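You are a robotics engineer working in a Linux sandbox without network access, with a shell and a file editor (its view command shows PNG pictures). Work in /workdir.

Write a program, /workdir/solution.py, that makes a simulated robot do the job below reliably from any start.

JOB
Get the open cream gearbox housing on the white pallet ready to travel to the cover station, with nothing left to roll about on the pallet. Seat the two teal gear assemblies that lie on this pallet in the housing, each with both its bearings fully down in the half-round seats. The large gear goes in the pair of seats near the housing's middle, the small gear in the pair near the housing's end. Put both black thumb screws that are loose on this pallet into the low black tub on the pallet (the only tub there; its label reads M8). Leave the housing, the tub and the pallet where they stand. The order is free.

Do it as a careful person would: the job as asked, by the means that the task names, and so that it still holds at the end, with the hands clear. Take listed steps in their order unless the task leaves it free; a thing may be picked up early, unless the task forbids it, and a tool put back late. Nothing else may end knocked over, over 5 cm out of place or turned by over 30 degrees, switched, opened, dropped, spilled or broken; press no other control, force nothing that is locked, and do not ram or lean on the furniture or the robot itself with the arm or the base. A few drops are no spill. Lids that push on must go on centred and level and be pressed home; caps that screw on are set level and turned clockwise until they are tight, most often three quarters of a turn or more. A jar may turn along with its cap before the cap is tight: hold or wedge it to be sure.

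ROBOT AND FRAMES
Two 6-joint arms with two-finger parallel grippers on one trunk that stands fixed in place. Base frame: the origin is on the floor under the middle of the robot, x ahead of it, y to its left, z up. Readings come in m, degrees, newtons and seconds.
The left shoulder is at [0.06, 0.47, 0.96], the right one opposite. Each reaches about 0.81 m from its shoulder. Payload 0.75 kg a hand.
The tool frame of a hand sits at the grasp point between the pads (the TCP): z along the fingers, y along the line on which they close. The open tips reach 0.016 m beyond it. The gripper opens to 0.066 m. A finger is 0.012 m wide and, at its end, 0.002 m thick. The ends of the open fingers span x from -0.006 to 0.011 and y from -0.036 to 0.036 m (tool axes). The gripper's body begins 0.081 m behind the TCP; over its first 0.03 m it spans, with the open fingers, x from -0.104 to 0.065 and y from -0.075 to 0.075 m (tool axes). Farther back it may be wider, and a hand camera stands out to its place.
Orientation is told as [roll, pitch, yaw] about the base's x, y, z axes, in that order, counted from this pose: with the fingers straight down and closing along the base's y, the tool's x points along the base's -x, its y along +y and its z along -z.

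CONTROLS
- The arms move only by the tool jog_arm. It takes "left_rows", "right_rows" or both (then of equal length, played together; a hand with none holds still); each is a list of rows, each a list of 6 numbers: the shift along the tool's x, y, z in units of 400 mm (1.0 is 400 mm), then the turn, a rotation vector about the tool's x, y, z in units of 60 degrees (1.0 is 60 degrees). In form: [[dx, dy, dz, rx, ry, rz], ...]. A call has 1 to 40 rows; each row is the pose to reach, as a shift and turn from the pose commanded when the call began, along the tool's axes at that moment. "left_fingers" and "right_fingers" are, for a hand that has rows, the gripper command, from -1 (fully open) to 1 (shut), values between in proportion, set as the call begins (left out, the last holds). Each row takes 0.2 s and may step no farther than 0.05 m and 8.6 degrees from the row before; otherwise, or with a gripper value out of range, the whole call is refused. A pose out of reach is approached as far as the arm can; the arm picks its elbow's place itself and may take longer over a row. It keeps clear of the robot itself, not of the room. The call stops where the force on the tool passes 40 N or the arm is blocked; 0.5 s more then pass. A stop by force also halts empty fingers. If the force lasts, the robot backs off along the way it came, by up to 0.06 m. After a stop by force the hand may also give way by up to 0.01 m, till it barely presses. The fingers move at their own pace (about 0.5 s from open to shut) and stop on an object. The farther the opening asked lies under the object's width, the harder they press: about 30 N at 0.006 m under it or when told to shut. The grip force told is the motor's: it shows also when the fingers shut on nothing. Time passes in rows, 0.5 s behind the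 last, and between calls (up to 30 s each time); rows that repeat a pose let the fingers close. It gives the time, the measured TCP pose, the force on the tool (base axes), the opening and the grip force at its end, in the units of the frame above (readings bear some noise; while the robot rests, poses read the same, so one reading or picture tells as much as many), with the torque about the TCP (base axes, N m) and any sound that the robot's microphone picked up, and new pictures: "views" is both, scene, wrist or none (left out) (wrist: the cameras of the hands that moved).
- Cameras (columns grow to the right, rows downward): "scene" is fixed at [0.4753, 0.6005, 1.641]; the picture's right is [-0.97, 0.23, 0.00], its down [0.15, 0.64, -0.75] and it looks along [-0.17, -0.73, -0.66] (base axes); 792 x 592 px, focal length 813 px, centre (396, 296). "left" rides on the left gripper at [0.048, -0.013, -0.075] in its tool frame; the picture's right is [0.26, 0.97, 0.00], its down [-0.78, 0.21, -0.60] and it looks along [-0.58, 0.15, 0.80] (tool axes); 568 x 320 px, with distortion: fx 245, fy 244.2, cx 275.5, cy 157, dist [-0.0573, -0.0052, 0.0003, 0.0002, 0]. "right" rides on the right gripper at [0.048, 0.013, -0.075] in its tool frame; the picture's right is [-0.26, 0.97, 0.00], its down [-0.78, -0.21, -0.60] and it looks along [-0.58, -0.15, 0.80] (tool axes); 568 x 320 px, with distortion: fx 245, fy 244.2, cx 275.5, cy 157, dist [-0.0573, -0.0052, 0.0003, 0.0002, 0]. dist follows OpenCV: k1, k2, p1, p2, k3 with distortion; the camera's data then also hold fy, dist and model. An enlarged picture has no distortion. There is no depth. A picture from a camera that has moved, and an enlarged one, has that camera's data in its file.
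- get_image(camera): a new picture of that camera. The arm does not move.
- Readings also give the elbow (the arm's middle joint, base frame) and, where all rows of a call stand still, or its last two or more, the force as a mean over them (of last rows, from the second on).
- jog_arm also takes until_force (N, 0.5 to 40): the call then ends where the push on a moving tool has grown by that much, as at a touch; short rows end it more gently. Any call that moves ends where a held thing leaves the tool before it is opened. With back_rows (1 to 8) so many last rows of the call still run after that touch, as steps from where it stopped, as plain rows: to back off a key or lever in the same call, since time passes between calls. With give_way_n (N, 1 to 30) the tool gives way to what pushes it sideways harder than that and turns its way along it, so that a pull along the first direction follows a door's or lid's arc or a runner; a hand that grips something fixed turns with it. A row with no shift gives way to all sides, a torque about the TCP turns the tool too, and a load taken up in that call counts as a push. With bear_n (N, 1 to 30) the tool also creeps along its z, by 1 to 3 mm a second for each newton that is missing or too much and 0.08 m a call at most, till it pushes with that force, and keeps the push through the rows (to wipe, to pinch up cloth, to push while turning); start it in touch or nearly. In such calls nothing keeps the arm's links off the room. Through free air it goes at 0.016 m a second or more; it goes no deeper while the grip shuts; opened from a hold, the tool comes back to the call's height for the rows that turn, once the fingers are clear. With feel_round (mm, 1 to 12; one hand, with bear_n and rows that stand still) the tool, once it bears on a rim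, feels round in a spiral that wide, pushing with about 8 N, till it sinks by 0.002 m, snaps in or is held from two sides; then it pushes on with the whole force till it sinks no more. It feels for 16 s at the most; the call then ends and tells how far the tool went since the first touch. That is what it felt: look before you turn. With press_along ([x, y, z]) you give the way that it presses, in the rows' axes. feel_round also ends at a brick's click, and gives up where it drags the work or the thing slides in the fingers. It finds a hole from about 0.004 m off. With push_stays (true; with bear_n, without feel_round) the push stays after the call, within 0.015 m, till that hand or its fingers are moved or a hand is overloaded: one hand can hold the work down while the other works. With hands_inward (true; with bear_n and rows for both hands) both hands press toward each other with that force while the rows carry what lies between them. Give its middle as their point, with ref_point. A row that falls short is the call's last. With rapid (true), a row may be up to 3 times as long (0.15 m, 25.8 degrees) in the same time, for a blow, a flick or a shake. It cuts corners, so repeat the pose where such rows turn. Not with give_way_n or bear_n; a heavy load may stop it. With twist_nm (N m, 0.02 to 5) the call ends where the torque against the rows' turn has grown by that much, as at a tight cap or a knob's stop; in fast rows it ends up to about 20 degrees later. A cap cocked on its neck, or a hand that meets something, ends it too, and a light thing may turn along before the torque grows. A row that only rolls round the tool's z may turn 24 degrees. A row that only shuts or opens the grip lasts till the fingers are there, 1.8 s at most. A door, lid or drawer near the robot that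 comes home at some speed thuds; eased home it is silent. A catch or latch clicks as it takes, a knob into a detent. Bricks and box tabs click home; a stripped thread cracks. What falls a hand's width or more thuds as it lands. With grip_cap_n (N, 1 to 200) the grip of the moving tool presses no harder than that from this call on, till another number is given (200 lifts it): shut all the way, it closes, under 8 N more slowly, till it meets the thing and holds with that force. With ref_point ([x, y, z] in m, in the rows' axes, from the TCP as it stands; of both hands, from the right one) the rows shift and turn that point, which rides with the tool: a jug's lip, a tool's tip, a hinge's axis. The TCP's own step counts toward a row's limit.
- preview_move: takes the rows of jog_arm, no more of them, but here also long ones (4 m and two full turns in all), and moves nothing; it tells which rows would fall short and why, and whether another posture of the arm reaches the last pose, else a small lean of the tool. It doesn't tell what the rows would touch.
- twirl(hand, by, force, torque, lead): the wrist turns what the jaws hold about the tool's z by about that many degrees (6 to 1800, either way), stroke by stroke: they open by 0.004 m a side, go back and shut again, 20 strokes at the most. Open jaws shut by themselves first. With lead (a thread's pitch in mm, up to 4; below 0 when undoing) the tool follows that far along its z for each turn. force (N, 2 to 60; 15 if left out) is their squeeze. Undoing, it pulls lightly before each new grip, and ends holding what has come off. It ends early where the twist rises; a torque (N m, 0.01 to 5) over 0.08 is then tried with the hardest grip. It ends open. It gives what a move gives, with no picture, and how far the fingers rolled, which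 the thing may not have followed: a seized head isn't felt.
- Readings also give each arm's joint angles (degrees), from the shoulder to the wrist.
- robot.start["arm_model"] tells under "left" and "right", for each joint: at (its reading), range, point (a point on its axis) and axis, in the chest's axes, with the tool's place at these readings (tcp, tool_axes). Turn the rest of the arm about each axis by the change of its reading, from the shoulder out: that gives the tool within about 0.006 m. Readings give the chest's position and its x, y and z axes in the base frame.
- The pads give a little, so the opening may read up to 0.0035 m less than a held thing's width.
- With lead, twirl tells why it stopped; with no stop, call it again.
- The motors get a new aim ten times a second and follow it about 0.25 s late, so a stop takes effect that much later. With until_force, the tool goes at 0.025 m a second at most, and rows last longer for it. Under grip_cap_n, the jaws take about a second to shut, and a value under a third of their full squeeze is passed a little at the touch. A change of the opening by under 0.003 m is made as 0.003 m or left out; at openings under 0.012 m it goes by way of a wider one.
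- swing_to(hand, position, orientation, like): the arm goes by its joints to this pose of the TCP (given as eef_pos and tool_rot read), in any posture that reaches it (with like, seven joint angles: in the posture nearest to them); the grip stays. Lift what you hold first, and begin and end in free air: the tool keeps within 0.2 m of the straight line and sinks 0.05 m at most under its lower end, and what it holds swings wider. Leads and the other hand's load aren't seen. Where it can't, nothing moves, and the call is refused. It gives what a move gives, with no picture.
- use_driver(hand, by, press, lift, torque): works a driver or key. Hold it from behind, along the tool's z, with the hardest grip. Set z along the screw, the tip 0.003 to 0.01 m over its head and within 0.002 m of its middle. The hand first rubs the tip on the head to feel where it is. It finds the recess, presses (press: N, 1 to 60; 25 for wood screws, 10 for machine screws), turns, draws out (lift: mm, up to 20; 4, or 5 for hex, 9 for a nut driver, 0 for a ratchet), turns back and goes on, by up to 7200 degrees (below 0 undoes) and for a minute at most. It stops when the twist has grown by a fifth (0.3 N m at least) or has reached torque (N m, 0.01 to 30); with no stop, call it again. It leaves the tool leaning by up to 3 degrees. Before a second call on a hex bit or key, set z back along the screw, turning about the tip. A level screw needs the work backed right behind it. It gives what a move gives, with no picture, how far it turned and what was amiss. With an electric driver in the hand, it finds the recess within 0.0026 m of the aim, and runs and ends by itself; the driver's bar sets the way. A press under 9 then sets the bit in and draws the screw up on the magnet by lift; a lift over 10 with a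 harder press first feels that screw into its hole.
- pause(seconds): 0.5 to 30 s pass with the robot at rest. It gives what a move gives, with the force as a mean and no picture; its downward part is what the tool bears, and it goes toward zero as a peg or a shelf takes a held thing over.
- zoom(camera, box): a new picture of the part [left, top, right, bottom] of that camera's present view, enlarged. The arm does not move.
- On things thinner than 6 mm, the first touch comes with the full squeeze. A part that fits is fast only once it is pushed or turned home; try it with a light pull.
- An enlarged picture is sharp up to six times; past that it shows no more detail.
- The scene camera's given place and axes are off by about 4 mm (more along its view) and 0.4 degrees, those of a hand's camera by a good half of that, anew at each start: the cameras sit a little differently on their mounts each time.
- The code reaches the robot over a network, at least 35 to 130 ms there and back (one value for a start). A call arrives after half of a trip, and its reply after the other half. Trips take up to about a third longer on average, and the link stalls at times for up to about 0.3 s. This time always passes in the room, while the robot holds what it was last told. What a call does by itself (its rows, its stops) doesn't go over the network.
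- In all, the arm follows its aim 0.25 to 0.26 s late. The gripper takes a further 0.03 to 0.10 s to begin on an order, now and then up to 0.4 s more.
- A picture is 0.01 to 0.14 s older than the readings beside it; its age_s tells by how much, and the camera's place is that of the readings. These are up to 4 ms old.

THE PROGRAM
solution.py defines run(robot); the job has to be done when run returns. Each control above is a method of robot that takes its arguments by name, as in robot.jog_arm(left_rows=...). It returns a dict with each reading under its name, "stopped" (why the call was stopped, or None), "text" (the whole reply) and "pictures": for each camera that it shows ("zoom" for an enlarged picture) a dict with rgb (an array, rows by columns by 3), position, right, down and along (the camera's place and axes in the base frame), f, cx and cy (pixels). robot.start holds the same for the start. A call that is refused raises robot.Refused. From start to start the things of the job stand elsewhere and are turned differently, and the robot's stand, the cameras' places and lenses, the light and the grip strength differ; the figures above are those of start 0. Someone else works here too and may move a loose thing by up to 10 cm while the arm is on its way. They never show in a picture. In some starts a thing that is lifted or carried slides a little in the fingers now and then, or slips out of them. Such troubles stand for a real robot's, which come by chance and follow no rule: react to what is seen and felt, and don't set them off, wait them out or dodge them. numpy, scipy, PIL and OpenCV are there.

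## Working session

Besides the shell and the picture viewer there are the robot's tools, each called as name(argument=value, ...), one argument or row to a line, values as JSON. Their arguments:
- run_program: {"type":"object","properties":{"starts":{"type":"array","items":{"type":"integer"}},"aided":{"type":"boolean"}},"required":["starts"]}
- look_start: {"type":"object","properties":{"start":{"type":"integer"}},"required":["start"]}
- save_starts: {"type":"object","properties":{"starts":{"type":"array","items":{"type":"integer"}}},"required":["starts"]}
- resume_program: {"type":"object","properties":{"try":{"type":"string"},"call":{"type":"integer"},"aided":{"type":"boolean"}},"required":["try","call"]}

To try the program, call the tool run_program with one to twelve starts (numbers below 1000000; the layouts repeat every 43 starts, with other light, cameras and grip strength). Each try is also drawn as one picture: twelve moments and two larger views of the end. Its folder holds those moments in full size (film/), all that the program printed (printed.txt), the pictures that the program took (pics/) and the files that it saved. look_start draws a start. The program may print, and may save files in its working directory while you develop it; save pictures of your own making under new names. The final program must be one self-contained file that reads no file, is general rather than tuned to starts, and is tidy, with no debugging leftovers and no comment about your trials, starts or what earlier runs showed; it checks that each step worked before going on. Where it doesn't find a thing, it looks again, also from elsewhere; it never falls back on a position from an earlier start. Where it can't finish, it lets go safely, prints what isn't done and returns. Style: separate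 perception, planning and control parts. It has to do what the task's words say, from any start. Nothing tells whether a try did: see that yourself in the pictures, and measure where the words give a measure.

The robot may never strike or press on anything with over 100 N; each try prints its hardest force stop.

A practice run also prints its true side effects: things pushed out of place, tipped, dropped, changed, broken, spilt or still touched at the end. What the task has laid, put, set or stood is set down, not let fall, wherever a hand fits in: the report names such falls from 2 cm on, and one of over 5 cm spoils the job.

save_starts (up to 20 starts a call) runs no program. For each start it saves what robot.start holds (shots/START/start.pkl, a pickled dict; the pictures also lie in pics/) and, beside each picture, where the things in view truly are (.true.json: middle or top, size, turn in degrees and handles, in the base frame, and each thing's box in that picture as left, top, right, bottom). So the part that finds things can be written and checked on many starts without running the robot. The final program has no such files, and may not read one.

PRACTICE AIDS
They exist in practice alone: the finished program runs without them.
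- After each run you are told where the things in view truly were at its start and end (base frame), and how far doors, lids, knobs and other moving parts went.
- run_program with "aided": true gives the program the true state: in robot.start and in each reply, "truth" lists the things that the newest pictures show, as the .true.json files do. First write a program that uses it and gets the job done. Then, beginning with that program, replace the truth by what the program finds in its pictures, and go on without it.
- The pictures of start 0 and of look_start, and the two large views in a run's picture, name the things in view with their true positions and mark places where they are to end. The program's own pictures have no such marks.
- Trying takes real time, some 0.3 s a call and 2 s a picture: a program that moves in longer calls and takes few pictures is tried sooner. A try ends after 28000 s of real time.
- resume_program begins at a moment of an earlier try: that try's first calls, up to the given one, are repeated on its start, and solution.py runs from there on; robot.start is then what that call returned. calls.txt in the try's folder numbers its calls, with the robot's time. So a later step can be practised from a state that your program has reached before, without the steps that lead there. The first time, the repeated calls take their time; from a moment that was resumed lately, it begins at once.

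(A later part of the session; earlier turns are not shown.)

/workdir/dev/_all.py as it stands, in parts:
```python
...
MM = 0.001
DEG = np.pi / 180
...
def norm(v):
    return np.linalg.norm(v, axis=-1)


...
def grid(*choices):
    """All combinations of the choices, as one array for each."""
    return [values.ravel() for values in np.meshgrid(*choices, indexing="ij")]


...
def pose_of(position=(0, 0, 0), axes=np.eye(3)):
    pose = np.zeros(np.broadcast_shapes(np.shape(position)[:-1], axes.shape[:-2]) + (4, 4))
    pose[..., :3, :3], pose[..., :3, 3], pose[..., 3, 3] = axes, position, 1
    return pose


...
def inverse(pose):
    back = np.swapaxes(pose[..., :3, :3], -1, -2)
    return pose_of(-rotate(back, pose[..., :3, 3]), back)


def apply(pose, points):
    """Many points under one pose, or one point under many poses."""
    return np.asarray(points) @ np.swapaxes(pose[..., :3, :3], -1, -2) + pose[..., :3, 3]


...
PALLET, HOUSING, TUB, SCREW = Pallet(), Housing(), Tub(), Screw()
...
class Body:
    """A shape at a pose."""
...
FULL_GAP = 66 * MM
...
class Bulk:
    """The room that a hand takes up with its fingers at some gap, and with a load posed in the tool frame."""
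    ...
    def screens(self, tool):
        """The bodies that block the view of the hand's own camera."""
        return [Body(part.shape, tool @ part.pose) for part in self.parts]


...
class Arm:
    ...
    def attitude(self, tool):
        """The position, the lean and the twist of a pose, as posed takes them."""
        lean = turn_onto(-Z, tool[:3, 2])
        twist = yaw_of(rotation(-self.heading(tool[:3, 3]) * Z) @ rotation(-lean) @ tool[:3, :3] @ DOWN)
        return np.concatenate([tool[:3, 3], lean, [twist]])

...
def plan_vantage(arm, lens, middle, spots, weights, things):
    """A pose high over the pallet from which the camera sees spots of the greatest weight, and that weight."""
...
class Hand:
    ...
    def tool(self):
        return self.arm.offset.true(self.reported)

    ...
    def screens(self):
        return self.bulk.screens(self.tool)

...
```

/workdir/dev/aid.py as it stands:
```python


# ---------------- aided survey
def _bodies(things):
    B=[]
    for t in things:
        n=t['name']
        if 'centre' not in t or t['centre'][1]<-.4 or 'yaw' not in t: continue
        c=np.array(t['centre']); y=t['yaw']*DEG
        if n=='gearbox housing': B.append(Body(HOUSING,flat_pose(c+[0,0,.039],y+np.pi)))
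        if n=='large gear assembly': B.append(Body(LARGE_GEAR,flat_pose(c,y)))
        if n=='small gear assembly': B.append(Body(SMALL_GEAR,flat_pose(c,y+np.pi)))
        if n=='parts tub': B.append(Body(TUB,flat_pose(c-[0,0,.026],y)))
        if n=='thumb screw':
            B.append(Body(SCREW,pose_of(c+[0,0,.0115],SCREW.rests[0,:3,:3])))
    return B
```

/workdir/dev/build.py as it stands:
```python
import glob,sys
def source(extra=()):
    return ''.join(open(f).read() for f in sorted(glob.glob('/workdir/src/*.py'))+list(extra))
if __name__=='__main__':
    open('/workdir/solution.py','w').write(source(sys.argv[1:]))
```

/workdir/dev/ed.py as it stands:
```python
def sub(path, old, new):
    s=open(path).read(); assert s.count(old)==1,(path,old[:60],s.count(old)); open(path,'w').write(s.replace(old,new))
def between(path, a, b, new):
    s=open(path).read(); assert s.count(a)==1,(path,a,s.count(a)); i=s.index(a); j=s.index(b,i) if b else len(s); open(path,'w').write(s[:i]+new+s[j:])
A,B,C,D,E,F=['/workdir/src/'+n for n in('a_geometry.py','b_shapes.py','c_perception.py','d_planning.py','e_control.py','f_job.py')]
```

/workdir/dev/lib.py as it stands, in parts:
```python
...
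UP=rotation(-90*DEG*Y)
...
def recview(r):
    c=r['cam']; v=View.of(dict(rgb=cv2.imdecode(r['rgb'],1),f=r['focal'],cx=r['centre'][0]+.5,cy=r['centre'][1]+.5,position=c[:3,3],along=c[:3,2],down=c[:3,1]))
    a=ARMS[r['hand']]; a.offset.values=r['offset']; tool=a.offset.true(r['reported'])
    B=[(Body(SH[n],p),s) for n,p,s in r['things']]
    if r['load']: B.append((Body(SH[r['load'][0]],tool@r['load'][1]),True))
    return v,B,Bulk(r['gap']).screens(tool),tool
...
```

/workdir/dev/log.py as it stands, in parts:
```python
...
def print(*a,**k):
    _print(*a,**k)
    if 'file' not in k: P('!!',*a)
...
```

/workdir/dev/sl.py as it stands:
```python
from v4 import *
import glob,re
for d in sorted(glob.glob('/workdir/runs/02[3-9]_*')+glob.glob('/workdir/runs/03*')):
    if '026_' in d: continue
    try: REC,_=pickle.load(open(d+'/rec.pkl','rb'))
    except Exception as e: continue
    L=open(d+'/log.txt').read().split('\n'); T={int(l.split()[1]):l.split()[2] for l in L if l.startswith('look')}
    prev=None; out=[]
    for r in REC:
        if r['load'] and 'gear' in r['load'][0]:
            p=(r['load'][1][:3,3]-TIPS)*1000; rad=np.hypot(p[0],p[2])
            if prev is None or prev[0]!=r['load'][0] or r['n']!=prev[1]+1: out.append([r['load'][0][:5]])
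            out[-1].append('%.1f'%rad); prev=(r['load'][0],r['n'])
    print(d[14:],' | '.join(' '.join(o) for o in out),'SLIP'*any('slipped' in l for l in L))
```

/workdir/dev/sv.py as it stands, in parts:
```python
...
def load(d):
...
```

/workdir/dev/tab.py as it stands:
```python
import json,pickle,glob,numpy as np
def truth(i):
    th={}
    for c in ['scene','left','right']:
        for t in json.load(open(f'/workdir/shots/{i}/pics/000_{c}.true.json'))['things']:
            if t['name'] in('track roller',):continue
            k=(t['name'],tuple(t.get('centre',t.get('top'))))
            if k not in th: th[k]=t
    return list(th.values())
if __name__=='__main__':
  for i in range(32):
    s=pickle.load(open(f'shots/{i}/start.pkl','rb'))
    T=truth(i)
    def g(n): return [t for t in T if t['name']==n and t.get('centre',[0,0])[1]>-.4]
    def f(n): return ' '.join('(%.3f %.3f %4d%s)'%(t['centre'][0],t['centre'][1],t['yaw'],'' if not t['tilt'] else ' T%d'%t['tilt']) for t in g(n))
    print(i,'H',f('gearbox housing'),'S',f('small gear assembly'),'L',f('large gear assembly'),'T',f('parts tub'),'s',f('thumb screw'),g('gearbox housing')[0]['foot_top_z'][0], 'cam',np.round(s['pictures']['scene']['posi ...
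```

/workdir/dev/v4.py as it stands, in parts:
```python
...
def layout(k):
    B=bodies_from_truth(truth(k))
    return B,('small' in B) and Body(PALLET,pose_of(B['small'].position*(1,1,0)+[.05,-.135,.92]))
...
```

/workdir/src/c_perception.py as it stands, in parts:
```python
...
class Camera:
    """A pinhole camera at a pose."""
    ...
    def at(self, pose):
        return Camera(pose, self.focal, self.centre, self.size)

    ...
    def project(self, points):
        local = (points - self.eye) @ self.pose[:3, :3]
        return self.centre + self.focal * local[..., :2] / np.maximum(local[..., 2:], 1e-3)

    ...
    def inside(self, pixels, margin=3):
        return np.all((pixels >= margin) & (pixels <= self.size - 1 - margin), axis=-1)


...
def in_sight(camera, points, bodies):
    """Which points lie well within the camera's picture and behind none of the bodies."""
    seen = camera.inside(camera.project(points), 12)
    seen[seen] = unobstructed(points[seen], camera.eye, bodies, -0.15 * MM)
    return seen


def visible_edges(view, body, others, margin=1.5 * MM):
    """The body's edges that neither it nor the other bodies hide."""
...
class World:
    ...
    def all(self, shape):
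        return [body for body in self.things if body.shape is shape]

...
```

run_program(
  starts=[217,303,346,389,132,175],
)

```text
start 217: the program ran to its end; ended at 402 s after 197 calls; force stops 1, the hardest at 40 N; side effects: thumb screw was let fall 4 cm into its place; picture: runs/031_start217/film.png
truly, at the start (base frame, m): small gear assembly middle [0.523, 0.128, 0.944], turned 180.0 degrees; near housing's input seat top [0.495, -0.093, 0.974], turned 180.0 degrees; large gear assembly middle [0.673, 0.103, 0.966], turned 180.0 degrees; near housing's output seat top [0.495, -0.027, 0.974], turned 180.0 degrees; thumb screw middle [0.427, 0.107, 0.937], turned 134.0 degrees; parts tub middle [0.677, -0.064, 0.946], turned 100.0 degrees; thumb screw middle [0.392, -0.149, 0.937], turned 13.0 degrees; gearbox housing middle [0.495, -0.04, 0.959], turned 180.0 degrees; track roller middle [0.41, 0.154, 0.88], turned to 0.0 degrees (shut 0.0, open 360.0); track roller middle [0.41, 0.2, 0.88], turned to 0.0 degrees (shut 0.0, open 360.0); track roller middle [0.41, -0.21, 0.88], turned to 0.0 degrees (shut 0.0, open 360.0); input shaft middle [0.527, 0.128, 0.944], turned to -0.0 degrees (shut 0.0, open 360.0); track roller middle [0.41, 0.245, 0.88], turned to 0.0 degrees (shut 0.0, open 360.0); track roller middle [0.41, -0.255, 0.88], turned to 0.0 degrees (shut 0.0, open 360.0); track roller middle [0.41, -0.301, 0.88], turned to 0.0 degrees (shut 0.0, open 360.0); workpiece pallet middle [0.573, -0.007, 0.907], turned 180.0 degrees
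truly, at the end (base frame, m): small gear assembly middle [0.49, -0.093, 0.998], turned 179.0 degrees; large gear assembly middle [0.491, -0.027, 0.998], turned 179.0 degrees; thumb screw middle [0.696, -0.07, 0.931], turned 138.0 degrees; parts tub middle [0.677, -0.064, 0.946], turned 100.0 degrees; thumb screw middle [0.652, -0.105, 0.931], turned -21.0 degrees; track roller middle [0.41, -0.574, 0.88], turned to -0.0 degrees (shut 0.0, open 360.0); track roller middle [0.41, -0.528, 0.88], turned to 0.0 degrees (shut 0.0, open 360.0); track roller middle [0.41, -0.483, 0.88], turned to 0.0 degrees (shut 0.0, open 360.0); gearbox cover middle [0.514, -0.718, 1.029], turned -180.0 degrees; track roller middle [0.41, -0.437, 0.88], turned to 0.0 degrees (shut 0.0, open 360.0); gearbox housing middle [0.514, -0.718, 0.959], turned 180.0 degrees; track roller middle [0.41, -0.392, 0.88], turned to 0.0 degrees (shut 0.0, open 360.0); track roller middle [0.41, -0.346, 0.88], turned to 0.0 degrees (shut 0.0, open 360.0); track roller middle [0.41, -0.301, 0.88], turned to 0.0 degrees (shut 0.0, open 360.0); workpiece pallet middle [0.573, -0.728, 0.907], turned 180.0 degrees
truly, parts that move: track roller turns from 0 (shut) to 360 (open) degrees: 0 at the start, -9 to 0.1 on the way, -1.1 at the end; track roller turns from 0 (shut) to 360 (open) degrees: 0 at the start, 0 to 0 on the way, 0 at the end; track roller turns from 0 (shut) to 360 (open) degrees: 0 at the start, 0 to 0 on the way, 0 at the end; input shaft turns from 0 (shut) to 360 (open) degrees: -0 at the start, -3 to 62.8 on the way, 62.8 at the end; track roller turns from 0 (shut) to 360 (open) degrees: 0 at the start, 0 to 0 on the way, 0 at the end; track roller turns from 0 (shut) to 360 (open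) degrees: 0 at the start, 0 to 0 on the way, 0 at the end; track roller turns from 0 (shut) to 360 (open) degrees: 0 at the start, 0 to 0 on the way, 0 at the end; track roller turns from 0 (shut) to 360 (open) degrees: 0 at the start, 0 to 0 on the way, 0 at the end
Both gears are seated, and both screws are in the tub.

start 303: the program ran to its end; ended at 603 s after 236 calls; force stops 0; side effects: thumb screw was let fall 3 cm into its place; picture: runs/031_start303/film.png
truly, at the start (base frame, m): small gear assembly middle [0.523, 0.128, 0.944], turned 180.0 degrees; near housing's input seat top [0.495, -0.093, 0.974], turned 180.0 degrees; large gear assembly middle [0.673, 0.103, 0.966], turned 180.0 degrees; near housing's output seat top [0.495, -0.027, 0.974], turned 180.0 degrees; thumb screw middle [0.427, 0.107, 0.937], turned 134.0 degrees; parts tub middle [0.677, -0.064, 0.946], turned 100.0 degrees; thumb screw middle [0.392, -0.149, 0.937], turned 13.0 degrees; gearbox housing middle [0.495, -0.04, 0.959], turned 180.0 degrees; track roller middle [0.41, 0.154, 0.88], turned to 0.0 degrees (shut 0.0, open 360.0); track roller middle [0.41, 0.2, 0.88], turned to 0.0 degrees (shut 0.0, open 360.0); track roller middle [0.41, -0.21, 0.88], turned to 0.0 degrees (shut 0.0, open 360.0); track roller middle [0.41, 0.245, 0.88], turned to 0.0 degrees (shut 0.0, open 360.0); input shaft middle [0.527, 0.128, 0.944], turned to -0.0 degrees (shut 0.0, open 360.0); track roller middle [0.41, -0.255, 0.88], turned to 0.0 degrees (shut 0.0, open 360.0); track roller middle [0.41, -0.301, 0.88], turned to 0.0 degrees (shut 0.0, open 360.0); workpiece pallet middle [0.573, -0.007, 0.907], turned 180.0 degrees
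truly, at the end (base frame, m): small gear assembly middle [0.492, -0.091, 0.998], turned -179.0 degrees; large gear assembly middle [0.492, -0.025, 0.998], turned -179.0 degrees; thumb screw middle [0.707, -0.055, 0.931], turned 140.0 degrees; parts tub middle [0.677, -0.065, 0.946], turned 100.0 degrees; thumb screw middle [0.689, -0.083, 0.943], turned 163.0 degrees; track roller middle [0.41, -0.574, 0.88], turned to -0.0 degrees (shut 0.0, open 360.0); track roller middle [0.41, -0.528, 0.88], turned to 0.0 degrees (shut 0.0, open 360.0); track roller middle [0.41, -0.483, 0.88], turned to 0.0 degrees (shut 0.0, open 360.0); gearbox cover middle [0.514, -0.718, 1.029], turned -180.0 degrees; track roller middle [0.41, -0.437, 0.88], turned to 0.0 degrees (shut 0.0, open 360.0); gearbox housing middle [0.514, -0.718, 0.959], turned 180.0 degrees; track roller middle [0.41, -0.392, 0.88], turned to 0.0 degrees (shut 0.0, open 360.0); track roller middle [0.41, -0.346, 0.88], turned to 0.0 degrees (shut 0.0, open 360.0); track roller middle [0.41, -0.301, 0.88], turned to 0.0 degrees (shut 0.0, open 360.0); workpiece pallet middle [0.573, -0.728, 0.907], turned 180.0 degrees
truly, parts that move: track roller turns from 0 (shut) to 360 (open) degrees: 0 at the start, -2.6 to 5.4 on the way, -2.6 at the end; track roller turns from 0 (shut) to 360 (open) degrees: 0 at the start, 0 to 0 on the way, 0 at the end; track roller turns from 0 (shut) to 360 (open) degrees: 0 at the start, 0 to 0 on the way, 0 at the end; track roller turns from 0 (shut) to 360 (open) degrees: 0 at the start, 0 to 0 on the way, 0 at the end; input shaft turns from 0 (shut) to 360 (open) degrees: -0 at the start, -0 to 69 on the way, 69 at the end; track roller turns from 0 (shut) to 360 (open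) degrees: 0 at the start, 0 to 0 on the way, 0 at the end; track roller turns from 0 (shut) to 360 (open) degrees: 0 at the start, 0 to 0 on the way, 0 at the end; track roller turns from 0 (shut) to 360 (open) degrees: 0 at the start, 0 to 0 on the way, 0 at the end
Setback: the thumb screw is not where it was.
Both gears are seated, and both screws are in the tub.

start 346: the program ran to its end; ended at 428 s after 225 calls; force stops 0; side effects: none; picture: runs/031_start346/film.png
truly, at the start (base frame, m): small gear assembly middle [0.523, 0.127, 0.944], turned 180.0 degrees; near housing's input seat top [0.495, -0.093, 0.974], turned 180.0 degrees; large gear assembly middle [0.673, 0.102, 0.966], turned 180.0 degrees; near housing's output seat top [0.495, -0.027, 0.974], turned 180.0 degrees; thumb screw middle [0.427, 0.107, 0.937], turned 134.0 degrees; parts tub middle [0.677, -0.064, 0.946], turned 100.0 degrees; thumb screw middle [0.392, -0.149, 0.937], turned 13.0 degrees; gearbox housing middle [0.495, -0.041, 0.959], turned 180.0 degrees; track roller middle [0.41, -0.21, 0.88], turned to 0.0 degrees (shut 0.0, open 360.0); track roller middle [0.41, -0.256, 0.88], turned to 0.0 degrees (shut 0.0, open 360.0); track roller middle [0.41, -0.301, 0.88], turned to 0.0 degrees (shut 0.0, open 360.0); track roller middle [0.41, -0.347, 0.88], turned to 0.0 degrees (shut 0.0, open 360.0); workpiece pallet middle [0.573, -0.008, 0.907], turned 180.0 degrees; track roller middle [0.41, -0.392, 0.88], turned to 0.0 degrees (shut 0.0, open 360.0); track roller middle [0.41, 0.154, 0.88], turned to 0.0 degrees (shut 0.0, open 360.0); input shaft middle [0.527, 0.127, 0.944], turned to -0.0 degrees (shut 0.0, open 360.0)
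truly, at the end (base frame, m): small gear assembly middle [0.497, -0.098, 0.998], turned 180.0 degrees; large gear assembly middle [0.498, -0.032, 0.998], turned 180.0 degrees; near housing's output seat top [0.496, -0.032, 0.974], turned 180.0 degrees; thumb screw middle [0.668, -0.098, 0.941], turned 123.0 degrees; parts tub middle [0.677, -0.069, 0.946], turned 100.0 degrees; thumb screw middle [0.683, -0.088, 0.941], turned -130.0 degrees; track roller middle [0.41, -0.574, 0.88], turned to -0.0 degrees (shut 0.0, open 360.0); track roller middle [0.41, -0.529, 0.88], turned to 0.0 degrees (shut 0.0, open 360.0); track roller middle [0.41, -0.483, 0.88], turned to 0.0 degrees (shut 0.0, open 360.0); gearbox cover middle [0.514, -0.719, 1.029], turned 180.0 degrees; track roller middle [0.41, -0.438, 0.88], turned to 0.0 degrees (shut 0.0, open 360.0); gearbox housing middle [0.514, -0.719, 0.959], turned 180.0 degrees; track roller middle [0.41, -0.392, 0.88], turned to 0.0 degrees (shut 0.0, open 360.0); track roller middle [0.41, -0.347, 0.88], turned to 0.0 degrees (shut 0.0, open 360.0); track roller middle [0.41, -0.301, 0.88], turned to 0.0 degrees (shut 0.0, open 360.0); workpiece pallet middle [0.573, -0.728, 0.907], turned 180.0 degrees
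truly, parts that move: track roller turns from 0 (shut) to 360 (open) degrees: 0 at the start, 0 to 0 on the way, 0 at the end; track roller turns from 0 (shut) to 360 (open) degrees: 0 at the start, 0 to 0 on the way, 0 at the end; track roller turns from 0 (shut) to 360 (open) degrees: 0 at the start, 0 to 0 on the way, 0 at the end; track roller turns from 0 (shut) to 360 (open) degrees: 0 at the start, 0 to 0 on the way, 0 at the end; track roller turns from 0 (shut) to 360 (open) degrees: 0 at the start, 0 to 0 on the way, 0 at the end; track roller turns from 0 (shut) to 360 (open) degrees: 0 at the start, -30.1 to 0 on the way, -19.2 at the end; input shaft turns from 0 (shut) to 360 (open) degrees: -0 at the start, -10.6 to 63.5 on the way, 42.7 at the end; track roller turns from 0 (shut) to 360 (open) degrees: 0 at the start, 0 to 0 on the way, 0 at the end
Both gears are seated, and both screws are in the tub.

start 389: the program ran to its end; ended at 484 s after 222 calls; force stops 1, the hardest at 40 N; side effects: thumb screw was let fall 3 cm into its place; picture: runs/031_start389/film.png
truly, at the start (base frame, m): small gear assembly middle [0.523, 0.127, 0.944], turned 180.0 degrees; near housing's input seat top [0.495, -0.093, 0.974], turned 180.0 degrees; large gear assembly middle [0.673, 0.102, 0.966], turned 180.0 degrees; near housing's output seat top [0.495, -0.027, 0.974], turned 180.0 degrees; thumb screw middle [0.427, 0.107, 0.937], turned 134.0 degrees; parts tub middle [0.677, -0.064, 0.946], turned 100.0 degrees; thumb screw middle [0.392, -0.149, 0.937], turned 13.0 degrees; track roller middle [0.41, 0.154, 0.88], turned to 0.0 degrees (shut 0.0, open 360.0); track roller middle [0.41, -0.165, 0.88], turned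 to 0.0 degrees (shut 0.0, open 360.0); gearbox housing middle [0.495, -0.041, 0.959], turned 180.0 degrees; track roller middle [0.41, 0.199, 0.88], turned to 0.0 degrees (shut 0.0, open 360.0); track roller middle [0.41, -0.21, 0.88], turned to 0.0 degrees (shut 0.0, open 360.0); input shaft middle [0.527, 0.127, 0.944], turned to -0.0 degrees (shut 0.0, open 360.0); track roller middle [0.41, -0.256, 0.88], turned to 0.0 degrees (shut 0.0, open 360.0); track roller middle [0.41, 0.245, 0.88], turned to 0.0 degrees (shut 0.0, open 360.0); track roller middle [0.41, -0.301, 0.88], turned to 0.0 degrees (shut 0.0, open 360.0)
truly, at the end (base frame, m): small gear assembly middle [0.491, -0.104, 0.998], turned 180.0 degrees; near housing's input seat top [0.491, -0.104, 0.974], turned 180.0 degrees; large gear assembly middle [0.49, -0.038, 0.998], turned 180.0 degrees; near housing's output seat top [0.491, -0.038, 0.974], turned 180.0 degrees; thumb screw middle [0.679, -0.124, 0.933], turned -65.0 degrees; parts tub middle [0.677, -0.077, 0.946], turned 100.0 degrees; thumb screw middle [0.682, -0.088, 0.931], turned 111.0 degrees; track roller middle [0.41, -0.574, 0.88], turned to -0.0 degrees (shut 0.0, open 360.0); track roller middle [0.41, -0.529, 0.88], turned to 0.0 degrees (shut 0.0, open 360.0); track roller middle [0.41, -0.483, 0.88], turned to 0.0 degrees (shut 0.0, open 360.0); gearbox cover middle [0.514, -0.719, 1.029], turned 180.0 degrees; track roller middle [0.41, -0.438, 0.88], turned to 0.0 degrees (shut 0.0, open 360.0); gearbox housing middle [0.514, -0.719, 0.959], turned 180.0 degrees; track roller middle [0.41, -0.392, 0.88], turned to 0.0 degrees (shut 0.0, open 360.0); track roller middle [0.41, -0.347, 0.88], turned to 0.0 degrees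 (shut 0.0, open 360.0); track roller middle [0.41, -0.301, 0.88], turned to 0.0 degrees (shut 0.0, open 360.0)
truly, parts that move: track roller turns from 0 (shut) to 360 (open) degrees: 0 at the start, -51.9 to 0 on the way, -51.9 at the end; track roller turns from 0 (shut) to 360 (open) degrees: 0 at the start, -0.7 to 0 on the way, -0.7 at the end; track roller turns from 0 (shut) to 360 (open) degrees: 0 at the start, 0 to 0 on the way, 0 at the end; track roller turns from 0 (shut) to 360 (open) degrees: 0 at the start, 0 to 0 on the way, 0 at the end; input shaft turns from 0 (shut) to 360 (open) degrees: -0 at the start, -0 to 90.6 on the way, 90.6 at the end; track roller turns from 0 (shut) to 360 (open) degrees: 0 at the start, 0 to 0 on the way, 0 at the end; track roller turns from 0 (shut) to 360 (open) degrees: 0 at the start, 0 to 0 on the way, 0 at the end; track roller turns from 0 (shut) to 360 (open) degrees: 0 at the start, 0 to 0 on the way, 0 at the end
Both gears are seated, and both screws are in the tub.

start 132: the program ran to its end; ended at 341 s after 159 calls; force stops 0; side effects: thumb screw was let fall 3 cm into its place; picture: runs/031_start132/film.png
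truly, at the start (base frame, m): small gear assembly middle [0.473, 0.177, 0.944], turned 180.0 degrees; near housing's input seat top [0.499, -0.068, 0.974], turned -177.0 degrees; large gear assembly middle [0.623, 0.152, 0.966], turned 180.0 degrees; near housing's output seat top [0.496, -0.002, 0.974], turned -177.0 degrees; thumb screw middle [0.353, 0.105, 0.937], turned -111.0 degrees; parts tub middle [0.642, -0.042, 0.946], turned -94.0 degrees; thumb screw middle [0.35, -0.074, 0.937], turned 162.0 degrees; track roller middle [0.36, -0.115, 0.88], turned to 0.0 degrees (shut 0.0, open 360.0); track roller middle [0.36, -0.16, 0.88], turned to 0.0 degrees (shut 0.0, open 360.0); track roller middle [0.36, 0.204, 0.88], turned to 0.0 degrees (shut 0.0, open 360.0); input shaft middle [0.477, 0.177, 0.944], turned to -0.0 degrees (shut 0.0, open 360.0); gearbox housing middle [0.497, -0.016, 0.959], turned -177.0 degrees; track roller middle [0.36, -0.206, 0.88], turned to 0.0 degrees (shut 0.0, open 360.0); track roller middle [0.36, 0.249, 0.88], turned to 0.0 degrees (shut 0.0, open 360.0); track roller middle [0.36, -0.251, 0.88], turned to 0.0 degrees (shut 0.0, open 360.0); track roller middle [0.36, 0.295, 0.88], turned to 0.0 degrees (shut 0.0, open 360.0)
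truly, at the end (base frame, m): small gear assembly middle [0.5, -0.076, 0.998], turned -177.0 degrees; near housing's input seat top [0.499, -0.076, 0.974], turned -177.0 degrees; large gear assembly middle [0.495, -0.01, 0.998], turned -177.0 degrees; near housing's output seat top [0.496, -0.01, 0.974], turned -177.0 degrees; thumb screw middle [0.653, -0.08, 0.941], turned 32.0 degrees; parts tub middle [0.642, -0.049, 0.946], turned -94.0 degrees; thumb screw middle [0.6, -0.089, 0.931], turned 1.0 degrees; gearbox cover middle [0.464, -0.669, 1.029], turned 180.0 degrees; track roller middle [0.36, -0.524, 0.88], turned to -0.0 degrees (shut 0.0, open 360.0); track roller middle [0.36, -0.479, 0.88], turned to 0.0 degrees (shut 0.0, open 360.0); gearbox housing middle [0.464, -0.669, 0.959], turned 180.0 degrees; track roller middle [0.36, -0.433, 0.88], turned to 0.0 degrees (shut 0.0, open 360.0); track roller middle [0.36, -0.388, 0.88], turned to 0.0 degrees (shut 0.0, open 360.0); track roller middle [0.36, -0.342, 0.88], turned to 0.0 degrees (shut 0.0, open 360.0); workpiece pallet middle [0.523, -0.678, 0.907], turned 180.0 degrees; track roller middle [0.36, -0.297, 0.88], turned to 0.0 degrees (shut 0.0, open 360.0)
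truly, parts that move: track roller turns from 0 (shut) to 360 (open) degrees: 0 at the start, 0 to 0 on the way, 0 at the end; track roller turns from 0 (shut) to 360 (open) degrees: 0 at the start, 0 to 0 on the way, 0 at the end; track roller turns from 0 (shut) to 360 (open) degrees: 0 at the start, -25.5 to 0 on the way, -25.1 at the end; input shaft turns from 0 (shut) to 360 (open) degrees: -0 at the start, -17.6 to 21.5 on the way, 21.5 at the end; track roller turns from 0 (shut) to 360 (open) degrees: 0 at the start, 0 to 0 on the way, 0 at the end; track roller turns from 0 (shut) to 360 (open) degrees: 0 at the start, 0 to 0 on the way, 0 at the end; track roller turns from 0 (shut) to 360 (open) degrees: 0 at the start, 0 to 0 on the way, 0 at the end; track roller turns from 0 (shut) to 360 (open) degrees: 0 at the start, 0 to 0 on the way, 0 at the end
Both gears are seated, and both screws are in the tub.

start 175: the program ran to its end; ended at 357 s after 176 calls; force stops 0; side effects: thumb screw was let fall 3 cm into its place; picture: runs/031_start175/film.png
truly, at the start (base frame, m): small gear assembly middle [0.473, 0.177, 0.944], turned 180.0 degrees; near housing's input seat top [0.499, -0.068, 0.974], turned -177.0 degrees; large gear assembly middle [0.623, 0.152, 0.966], turned 180.0 degrees; near housing's output seat top [0.496, -0.002, 0.974], turned -177.0 degrees; thumb screw middle [0.353, 0.105, 0.937], turned -111.0 degrees; parts tub middle [0.642, -0.042, 0.946], turned -94.0 degrees; thumb screw middle [0.35, -0.074, 0.937], turned 162.0 degrees; track roller middle [0.36, -0.115, 0.88], turned to 0.0 degrees (shut 0.0, open 360.0); input shaft middle [0.477, 0.177, 0.944], turned to -0.0 degrees (shut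 0.0, open 360.0); track roller middle [0.36, -0.16, 0.88], turned to 0.0 degrees (shut 0.0, open 360.0); track roller middle [0.36, 0.204, 0.88], turned to 0.0 degrees (shut 0.0, open 360.0); track roller middle [0.36, -0.206, 0.88], turned to 0.0 degrees (shut 0.0, open 360.0); gearbox housing middle [0.497, -0.016, 0.959], turned -177.0 degrees; track roller middle [0.36, 0.249, 0.88], turned to 0.0 degrees (shut 0.0, open 360.0); track roller middle [0.36, 0.295, 0.88], turned to 0.0 degrees (shut 0.0, open 360.0); track roller middle [0.36, -0.251, 0.88], turned to 0.0 degrees (shut 0.0, open 360.0)
truly, at the end (base frame, m): small gear assembly middle [0.496, -0.068, 0.998], turned -176.0 degrees; near housing's input seat top [0.495, -0.068, 0.974], turned -176.0 degrees; large gear assembly middle [0.492, -0.002, 0.998], turned -176.0 degrees; near housing's output seat top [0.491, -0.002, 0.974], turned -176.0 degrees; thumb screw middle [0.609, -0.044, 0.931], turned 151.0 degrees; parts tub middle [0.642, -0.043, 0.946], turned -94.0 degrees; thumb screw middle [0.643, -0.067, 0.931], turned -179.0 degrees; gearbox cover middle [0.464, -0.669, 1.029], turned 180.0 degrees; track roller middle [0.36, -0.524, 0.88], turned to -0.0 degrees (shut 0.0, open 360.0); track roller middle [0.36, -0.479, 0.88], turned to 0.0 degrees (shut 0.0, open 360.0); gearbox housing middle [0.464, -0.669, 0.959], turned 180.0 degrees; track roller middle [0.36, -0.433, 0.88], turned to 0.0 degrees (shut 0.0, open 360.0); track roller middle [0.36, -0.388, 0.88], turned to 0.0 degrees (shut 0.0, open 360.0); track roller middle [0.36, -0.342, 0.88], turned to 0.0 degrees (shut 0.0, open 360.0); workpiece pallet middle [0.523, -0.678, 0.907], turned 180.0 degrees; track roller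 middle [0.36, -0.297, 0.88], turned to 0.0 degrees (shut 0.0, open 360.0)
truly, parts that move: track roller turns from 0 (shut) to 360 (open) degrees: 0 at the start, 0 to 0 on the way, 0 at the end; input shaft turns from 0 (shut) to 360 (open) degrees: -0 at the start, -3.4 to 92.5 on the way, 92.5 at the end; track roller turns from 0 (shut) to 360 (open) degrees: 0 at the start, 0 to 0 on the way, 0 at the end; track roller turns from 0 (shut) to 360 (open) degrees: 0 at the start, -6.7 to 0 on the way, -4 at the end; track roller turns from 0 (shut) to 360 (open) degrees: 0 at the start, 0 to 0 on the way, 0 at the end; track roller turns from 0 (shut) to 360 (open) degrees: 0 at the start, 0 to 0 on the way, 0 at the end; track roller turns from 0 (shut) to 360 (open) degrees: 0 at the start, 0 to 0 on the way, 0 at the end; track roller turns from 0 (shut) to 360 (open) degrees: 0 at the start, 0 to 0 on the way, 0 at the end
Both gears are seated, and both screws are in the tub.
```

```bash
cd /workdir/dev && python sl.py | tail -6; cd ../runs/031_start303; grep -v "^  mv\|^  confirm\|^  settled\|^  rest" log.txt | cut -c1-170 | head -90
```

```text
031_start132 small 13.0 12.7 12.8 13.1 13.0 12.7 | large 22.8 22.2 23.3 23.5 24.0 23.9 
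031_start175 small 13.7 13.6 14.2 14.1 13.9 14.1 | large 22.4 22.5 22.7 22.4 26.0 22.7 26.3 22.7 22.3 22.6 22.8 
031_start217 small 15.7 15.5 16.3 17.6 16.9 17.5 | small 15.8 15.1 15.0 15.7 15.4 15.6 | large 29.1 29.1 30.5 28.0 31.3 30.7 
031_start303 small 13.9 14.2 13.9 13.9 14.2 14.4 | large 38.3 38.8 39.5 39.3 39.2 39.1 
031_start346 small 13.9 13.9 14.7 15.1 14.9 14.4 | small 15.5 15.5 15.5 15.5 15.2 15.0 | large 37.6 37.9 38.2 38.0 41.5 37.1 37.3 37.5 37.3 40.1 39.6 
031_start389 small 16.1 15.5 20.9 21.0 21.1 21.7 | small 15.8 15.9 15.9 15.6 15.7 15.7 | large 34.8 35.6 35.8 35.2 35.4 34.5 34.6 35.3 36.7 36.8 37.1 
find housing  True 0.93/504 0.14/80 0.45/245 [494.4 -51.7 998. ] 1.0s
find tub  True 0.71/157 0.69/152 0.50/103 [680.7 -72.8 920.2] 4.1s
find large gear  True 0.82/278 0.72/246 0.38/130 [675.7  92.6 966.1] 2.5s
find small gear  True 0.83/259 0.72/232 0.10/5 [526.  117.3 943.9] 1.2s
find thumb screw  True 0.94/78 0.67/58 0.49/23 [430.   96.5 948.4] 0.9s
find thumb screw  False 0.67/58 0.00/0 0.44/4  0.8s
scene 0 t14 housi 0.94/511 [-0.1 -0.6 -0.6] missing ['thumb screw']
look 1 t34 housi 0.99/258 [-12.1  13.1   4. ] | tub 0.94/162 [ 0.5 -1.  -0.1] | large 0.71/200 [0.2 0.4 0.2] | small 0.91/30 [-0.5  0.3  0.4]  off [  3.4 -10.8   0.8  -1.
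find thumb screw  False 0.77/17 0.58/25 0.50/20  0.7s
look 2 t53 housi 0.89/237 [-11.    6.1  -0.7] | tub 0.98/62 [-1.3 -1.9 -1.1] | large 0.58/134 [ 0.2 -0.2 -0. ] | small 0.70/186 [ 1.2 -0.3 -0.7] | -thumb 0.47/39 [ 0.3 -0
find thumb screw  False 0.71/35 0.94/15 0.00/0  0.6s
look 3 t72 housi 0.99/290 [0.6 0.  0. ] | tub 0.97/178 [ 0.2 -0.   0.2] | large 0.72/238 [ 0.3 -0.1 -0.5] | small 0.88/45 [-0.3  0.   0.1]  off [-0.9 -6.5  0.8 -1.5  0.3 
find thumb screw  False 0.65/17 0.53/24 0.60/12  0.7s
look 4 t92 housi 0.95/294 [5.8 4.3 3.7] | tub 0.93/182 [ 0.5 -0.1 -0. ] | large 0.73/181 [0.5 0.2 0.3] | small 0.81/206 [ 0.5 -0.1 -0.1] | thumb 0.91/31 [ 5.1  2.2 -0.9] 
find thumb screw  False 0.74/23 0.54/46 0.88/7  0.8s
find thumb screw fallen False 0.60/50 0.69/9 0.47/40  2.9s
look 5 t114 housi 0.97/337 [ 1.  -0.1 -0.1] | tub 0.98/105 [-0.2 -0.1  0.7]  off [-3.9 -4.7  1.1 -2.3  0.9 -2. ]  0.3s
find thumb screw  False 0.61/11 0.00/0 0.00/0  0.5s
find thumb screw fallen False 0.81/17 0.55/46 0.55/40  1.8s
look 6 t133 housi 0.92/256 [-1.9 -0.2 -1.1] | tub 0.99/78 [-0.2 -0.3 -0.9] | large 0.50/116 [0.1 0.  0.2] | small 0.69/159 [0.2 0.2 0. ] | -thumb 0.55/46 [-0.  -0.2 -0.3]
find thumb screw  False 0.96/27 0.64/32 0.51/37  0.7s
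find thumb screw fallen False 0.00/0 0.00/0 0.00/0  2.4s
== take thumb screw right t147
look 7 t160 housi 0.98/359 [2.2 0.4 2.1] | tub 1.00/60 [ 0.4 -0.1  0. ] | large 0.73/27 [-0.2  0.3  0.1] | small 0.90/240 [ 0.2 -0.2  0.1]  off [-2.6 -3.7 -2.6 -1.   0.5 
look 8 t164 housi 1.00/29 [-0.4 -0.5  0.8] | small 0.78/62 [ 0.4 -0.4  0.1] | thumb 0.91/63 [ 0.3  1.  -1.6]  off [-1.5 -3.8 -0.3 -0.7 -0.2 -1.8]  0.3s
look 9 t167 small 0.88/70 [-0.   0.2  0. ] | thumb 0.97/56 [-0.2  0.2 -0.6]  off [-1.9 -3.8 -0.3 -0.8 -0.  -1.8]  0.2s
look 10 t172 small 0.89/73 [-0.2  0.1  0.2] | thumb 1.00/54 [-0.3 -0.   0. ]  off [-1.9 -3.6 -0.5 -0.8  0.  -1.7]  0.2s
look 11 t175 *thumb 1.00/33 [-0.9  1.9  0.4] | small 0.91/71 [-0.  -0.   0.1]  off [-1.9 -3.5 -0.6 -0.8  0.  -1.7]  0.2s
look 12 t177 *thumb 1.00/33 [ 0.   0.  -0.1] | small 0.81/104 [-0.1 -0.1 -0.1]  off [-1.9 -3.9 -0.7 -0.8  0.1 -1.8]  0.2s
== put thumb screw right t177
look 13 t197 -*thumb 0.47/16 [-3.  -3.6 -1.6] | housi 0.95/77 [ 0.6 -0.4 -0.2] | tub 0.91/154 [-0.2  1.2  2.3] | large 0.65/153 [-0.4 -0.  -0.1] | small 0.84/114 [ 0.3 -0
look 14 t202 -*thumb 0.68/23 [-0.4 -0.7  1.9] | tub 0.84/104 [ 0.3  0.9 -0.3] | large 0.66/171 [ 0.6  0.2 -0.4] | small 0.91/107 [ 0.1  0.2 -0.2]  off [-6.5 -0.2 -6.4 -0.
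find thumb screw  False 0.68/59 0.51/25 0.48/42  0.8s
find thumb screw  False 0.68/59 0.51/25 0.48/42  0.8s
find thumb screw fallen False 0.70/57 0.67/56 0.65/54  4.5s
scene 15 t223 housi 0.96/520 [-0.  -0.  -0.3] | tub 0.63/131 [0.4 0.5 0.2] | large 0.83/282 [-0.3  0.   0.1] | small 0.84/271 [ 0.3 -0.3 -0.1] missing ['thumb screw']
look 16 t240 housi 0.99/299 [-1.1 -0.6 -0.2] | tub 0.94/175 [-0.6 -0.4 -0. ] | large 0.77/253 [ 0.4  0.1 -0.4] | small 0.78/74 [-0.4  0.3  0.6]  off [-1.7 -4.4  0.4 -1.3 
find thumb screw  False 0.81/13 0.55/12 0.00/0  0.7s
look 17 t260 housi 0.92/262 [-0.4 -0.3  0.2] | tub 0.97/75 [-0.3 -0.6 -0.5] | large 0.53/123 [ 0.1 -0.   0.1] | small 0.68/159 [-0.1  0.  -0. ]  off [ 2.7 -2.9 -2.2  0.7 
find thumb screw  False 0.94/34 0.70/26 0.79/11  0.7s
look 18 t270 housi 0.94/476 [0.7 0.7 1.4] | tub 0.95/75 [ 0.3  0.4 -0.3] | large 0.72/172 [0.5 0.1 0.3] | small 0.71/230 [ 0.3 -0.7 -0.9]  off [-1.8 -4.6 -4.8  1.3 -0.7  
find thumb screw  False 0.61/53 0.67/16 0.69/11  0.8s
look 19 t290 housi 0.97/173 [ 0.2 -0.1  0.1] | tub 0.96/193 [-0.5  0.2  0.1] | large 0.71/236 [-0.1  0.1 -0.4] | small 0.89/56 [-0.2  0.   0.1]  off [-2.  -4.3  0.2 -1.3 
find thumb screw  False 0.60/24 0.60/18 0.00/0  0.6s
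find thumb screw fallen False 0.75/62 0.70/51 0.00/0  2.6s
look 20 t313 housi 0.90/228 [0.2 0.1 0.4] | tub 0.99/191 [ 0.6 -0.4 -0.6] | large 0.75/183 [0.2 0.1 0.2] | small 0.82/210 [-0.4  0.4  0.3]  off [-1.6 -4.8 -5.1  1.4 -0.4 
find thumb screw  False 0.70/7 0.47/14 0.00/0  0.7s
find thumb screw fallen False 0.60/55 0.51/42 0.46/39  2.7s
look 21 t336 housi 0.97/442 [ 0.1 -0.8  0.4] | tub 0.95/80 [-0.   0.7  0. ] | large 0.56/84 [ 0.1 -0.2 -0.4] | small 0.73/54 [0.2 0.  0.1]  off [ 0.5 -4.8  1.3 -1.4 -0.4 
find thumb screw  True 0.99/72 0.49/43 0.49/20 [ 388.1 -151.6  948.3] 0.6s
== take thumb screw right t336
look 22 t345 housi 0.94/359 [ 1.4 -0.5  0.1] | thumb 0.73/46 [-0.5 -0.9  0.5]  off [-4.  -4.9 -0.4 -1.4 -0.  -2.2]  0.2s
look 23 t348 housi 1.00/32 [0.  0.4 0.1] | thumb 0.91/49 [-0.4  0.2 -1. ]  off [-2.3 -5.3  1.1 -1.5 -0.5 -1.7]  0.2s
look 24 t351 -thumb 0.11/6 [-1.3  0.1  0.1]  off [-2.4 -5.1  1.  -1.5 -0.4 -1.6]  0.1s
find thumb screw  False 0.63/40 0.65/35 0.57/12  0.3s
find thumb screw fallen True 0.95/83 0.65/55 0.63/55 [403.1 -96.1 925.1] 0.8s
!! Setback: the thumb screw is not where it was.
find thumb screw  False 0.50/29 0.00/0 0.00/0  0.7s
find thumb screw fallen False 0.77/30 0.70/30 0.86/12  4.4s
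scene 25 t369 housi 0.96/520 [ 0.   0.2 -0.2] | tub 0.84/175 [-0.8 -0.6  0. ] | large 0.84/284 [-0.4 -0.1  0.1] | small 0.85/273 [ 0.4 -0.3 -0. ] | thumb 0.98/59 [ 0.4 -1
== take thumb screw right t369
look 26 t387 housi 0.98/234 [ 0.2 -0.6  1.1] | thumb 0.86/78 [-0.5  0.3 -0.1]  off [-3.3 -5.3 -0.  -1.6 -0.2 -2.1]  0.3s
look 27 t391 housi 0.98/82 [-0.2 -0.1 -0. ] | thumb 0.96/88 [ 0.  -0.2 -0.7]  off [-2.5 -5.1  0.7 -1.7 -0.4 -1.7]  0.2s
look 28 t394 housi 0.91/43 [-0.1  0.   0.4] | thumb 0.94/83 [-0.3  0.3 -0.5]  off [-2.5 -5.   0.7 -1.8 -0.3 -1.5]  0.4s
look 29 t398 thumb 0.92/54 [-0.4 -0.   0.1]  off [-2.6 -4.8  0.6 -1.8 -0.3 -1.4]  0.2s
look 30 t400 *thumb 0.83/53 [-3.1  1.8 -0.6]  off [-2.7 -4.8  0.5 -1.8 -0.3 -1.4]  0.1s
look 31 t402 *thumb 0.88/56 [ 2.3  0.3 -0. ] | housi 0.89/48 [-0.1  1.3  0.1]  off [-2.6 -5.9  0.6 -1.8 -0.2 -1.6]  0.3s
== put thumb screw right t402
look 32 t416 *thumb 0.85/56 [-1.4 -0.6  0.3] | housi 1.00/39 [-0.4 -0.5 -0.9] | tub 0.83/115 [ 0.5 -0.5  0.4] | large 0.69/164 [-2.   2.9  1.1]  off [-1.1 -3.9 -3.2 -1.  
look 33 t421 *thumb 0.88/56 [-0.7 -0.5 -0.7] | tub 0.95/115 [ 1.7 -0.   0.3] | large 0.82/84 [-0.9  0.1 -0.1]  off [-2.8 -3.  -4.1 -1.   1.6 -1.2]  0.3s
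find tub  True 0.72/152 0.55/115 0.45/38 [672.7 -67.9 919.4] 3.2s
find thumb screw  False 0.00/0 0.00/0 0.45/39  0.7s
find thumb screw fallen False 0.68/55 0.61/49 0.46/39  4.4s
scene 34 t442 housi 0.96/521 [ 0.   1.7 -0.2] | -tub 0.56/117 [0.8 0.8 0.3] | large 0.83/281 [ 0.1 -0.1  0.1] | small 0.87/279 [-0.  -0.2 -0.1] missing []
== take small gear left t442
look 35 t461 housi 0.83/403 [ 3.8  2.8 -0.2] | large 0.63/136 [0.5 0.1 0. ] | small 0.84/156 [ 0.1 -0.  -0.7] | tub 0.97/98 [1.3 0.8 0.1]  off [-6.3 -7.1 -7.4  2.2  0.4 -
look 36 t464 housi 0.65/232 [-0.4  0.1  0.3] | large 0.83/115 [ 0.4 -0.7 -0.1] | small 0.81/265 [-0.3 -0.1 -0. ] | tub 1.00/57 [ 0.4  0.2 -0.8]  off [-6.7 -7.  -7.4  2.1 
look 37 t468 housi 0.73/260 [-0.4  0.2  0.5] | large 0.80/71 [ 0.3 -0.1  0.2] | small 0.79/219 [0.  0.1 0.1] | tub 0.96/54 [ 0.2  0.  -0.2]  off [-6.7 -6.9 -7.3  2.1  0.3
look 38 t473 housi 0.70/187 [-0.3  0.  -0.5] | -large 0.65/33 [-0.1  0.3 -0.3] | small 0.88/210 [-0.   0.4 -0.3] | tub 0.88/46 [-0.   0.1  0.2]  off [-6.6 -6.7 -6.8  2.  
look 39 t475 *small 0.90/188 [1.4 0.  0.6] | -housi 0.65/119 [-0.2  0.1  0.1] | -large 0.59/34 [0.  0.1 0. ]  off [-6.6 -6.7 -6.8  2.   0.2 -0.4]  0.4s
look 40 t478 *small 0.83/174 [-0.1 -0.4 -0.3] | housi 0.72/185 [-0.5  0.2  0.8] | large 0.77/36 [ 0.2 -0.1  0.3]  off [-6.2 -6.6 -7.5  2.1  0.2 -0.1]  0.5s
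== put small gear left t478
look 41 t486 *small 0.79/167 [0.3 0.2 0.3] | housi 0.93/207 [ 0.5  1.1 -1.3] | -tub 0.85/22 [0.3 1.2 0.2]  off [ -9.  -10.1  -7.1   1.8  -0.   -1. ]  0.4s
== set_down small gear left t486
look 42 t490 *small 0.79/167 [-0.1  0.1 -0.2] | housi 0.91/129 [ 0.1  0.1 -0.7]  off [ -9.2 -10.4  -6.8   1.9  -0.   -0.8]  0.4s
look 43 t505 *small 0.55/127 [-0.1 -0.2 -0.1] | housi 0.88/112 [-1.5 -0.2  0.3]  off [ -9.1 -10.6  -7.    1.9  -0.   -0.9]  0.5s
  bearings small [ 0.3  0.5  2.2  0.3 -0.7  0.8] True
look 44 t505 *small 0.55/130 [-0.  -0.2 -0.2] | housi 0.88/113 [-0.2  0.   0. ]  off [ -9.1 -10.6  -7.    2.   -0.   -0.9]  0.5s
  bearings small [ 0.2  0.3  1.8  0.2 -0.9  0.6] True
look 45 t513 housi 0.94/146 [0.1 0.2 0.7] | -tub 0.82/23 [ 0.1 -0.8  0.3] | small 0.75/159 [-0.2 -0.5 -1.8]  off [ -9.  -10.5  -7.    2.    0.1  -1. ]  0.7s
```

```bash
cd /workdir/dev && cat > /tmp/e.py <<'EOF'
import sys; sys.path.insert(0,'/workdir/dev')
from ed import *
between(F,'        weights, heeded = np.where','            (tool, _), hand = max','''        weights, heeded = np.where(in_sight(scene, spots, world.things), 0.25, 1.0), []
        for attempt in range(self.MOST_VANTAGES):
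            for hint in world.hints:
                if all(norm(hint - other) > 25 * MM for other in heeded):
                    heeded.append(hint)
                    cloud = hint + np.stack(grid((-15, 0, 15), (-15, 0, 15), (0, 15)), axis=1) * MM * (1, 1, -1)
                    spots, weights = np.vstack([spots, cloud]), np.append(weights, np.full(len(cloud), 3 * weights.sum() / len(cloud)))
''')
EOF
python /tmp/e.py; cat > hv.py <<'EOF'
from v4 import *
B,pal=layout(2); things=[B['housing'],B['tub'],B['small'],B['large']]
REC,_=pickle.load(open('/workdir/runs/031_start303/rec.pkl','rb'))
lens={}
for r in REC:
    a=ARMS[r['hand']]; a.offset.values=r['offset']; v,_,_,tool=recview(r); lens[r['hand']]=Camera(inverse(tool)@r['cam'],v.focal,v.centre,v.size)
for a in ARMS.values(): a.offset.values=a.offset.values*0
middle=np.array([.573,-.007,.92]); spots=middle+PALLET.spots(25*MM,8*MM)+20*MM*Z; weights=np.full(len(spots),.25)
hint=np.array([.388,-.151,.9485]); cloud = hint + np.stack(grid((-15, 0, 15), (-15, 0, 15), (0, -15)), axis=1) * MM
spots, weights = np.vstack([spots, cloud]), np.append(weights, np.full(len(cloud), 3 * weights.sum() / len(cloud)))
s=Body(SCREW,pose_of(hint,UP))
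for i in range(3):
    (tool,w),h=max(((plan_vantage(ARMS[h],lens[h],middle,spots,weights,things),h) for h in ARMS),key=lambda o:o[0][1])
    cam=lens[h].at(tool@lens[h].pose); scr=Bulk(FULL_GAP).screens(tool); e=visible_edges(cam,s,scr+things); n=cam.inside(cam.project(apply(s.pose,e.point))).sum()
    seen=in_sight(cam,spots,scr+things)
    print(h,tool[:3,3],ARMS[h].attitude(tool)[3:]/DEG,'cloud',seen[-18:].sum(),'edges',n,'dist',norm(cam.eye-hint)); weights*=np.where(seen,.25,1)
EOF
python hv.py
```

```text
right [ 0.36 -0.19  1.09] [  0. -25.   0.  50.] cloud 18 edges 71 dist 0.23006452316317427
right [ 0.35 -0.04  1.09] [  0.   -25.     0.   -49.35] cloud 18 edges 83 dist 0.24873707107653553
left [0.45 0.12 1.09] [  0.  -25.    0.  -52.4] cloud 14 edges 87 dist 0.37757357563541416
```

```bash
cd /workdir/dev && cat > /tmp/e.py <<'EOF'
import sys; sys.path.insert(0,'/workdir/dev')
from ed import *
sub(F,"cloud = hint + np.stack(grid((-15, 0, 15), (-15, 0, 15), (0, 15)), axis=1) * MM * (1, 1, -1)","cloud = hint + np.stack(grid((-15, 0, 15), (-15, 0, 15), (-15, 0)), axis=1) * MM")
EOF
python /tmp/e.py; cd ..; python dev/build.py dev/log.py dev/aid.py; python -c "import ast;ast.parse(open('solution.py').read())"
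```

```text
(no output)
```

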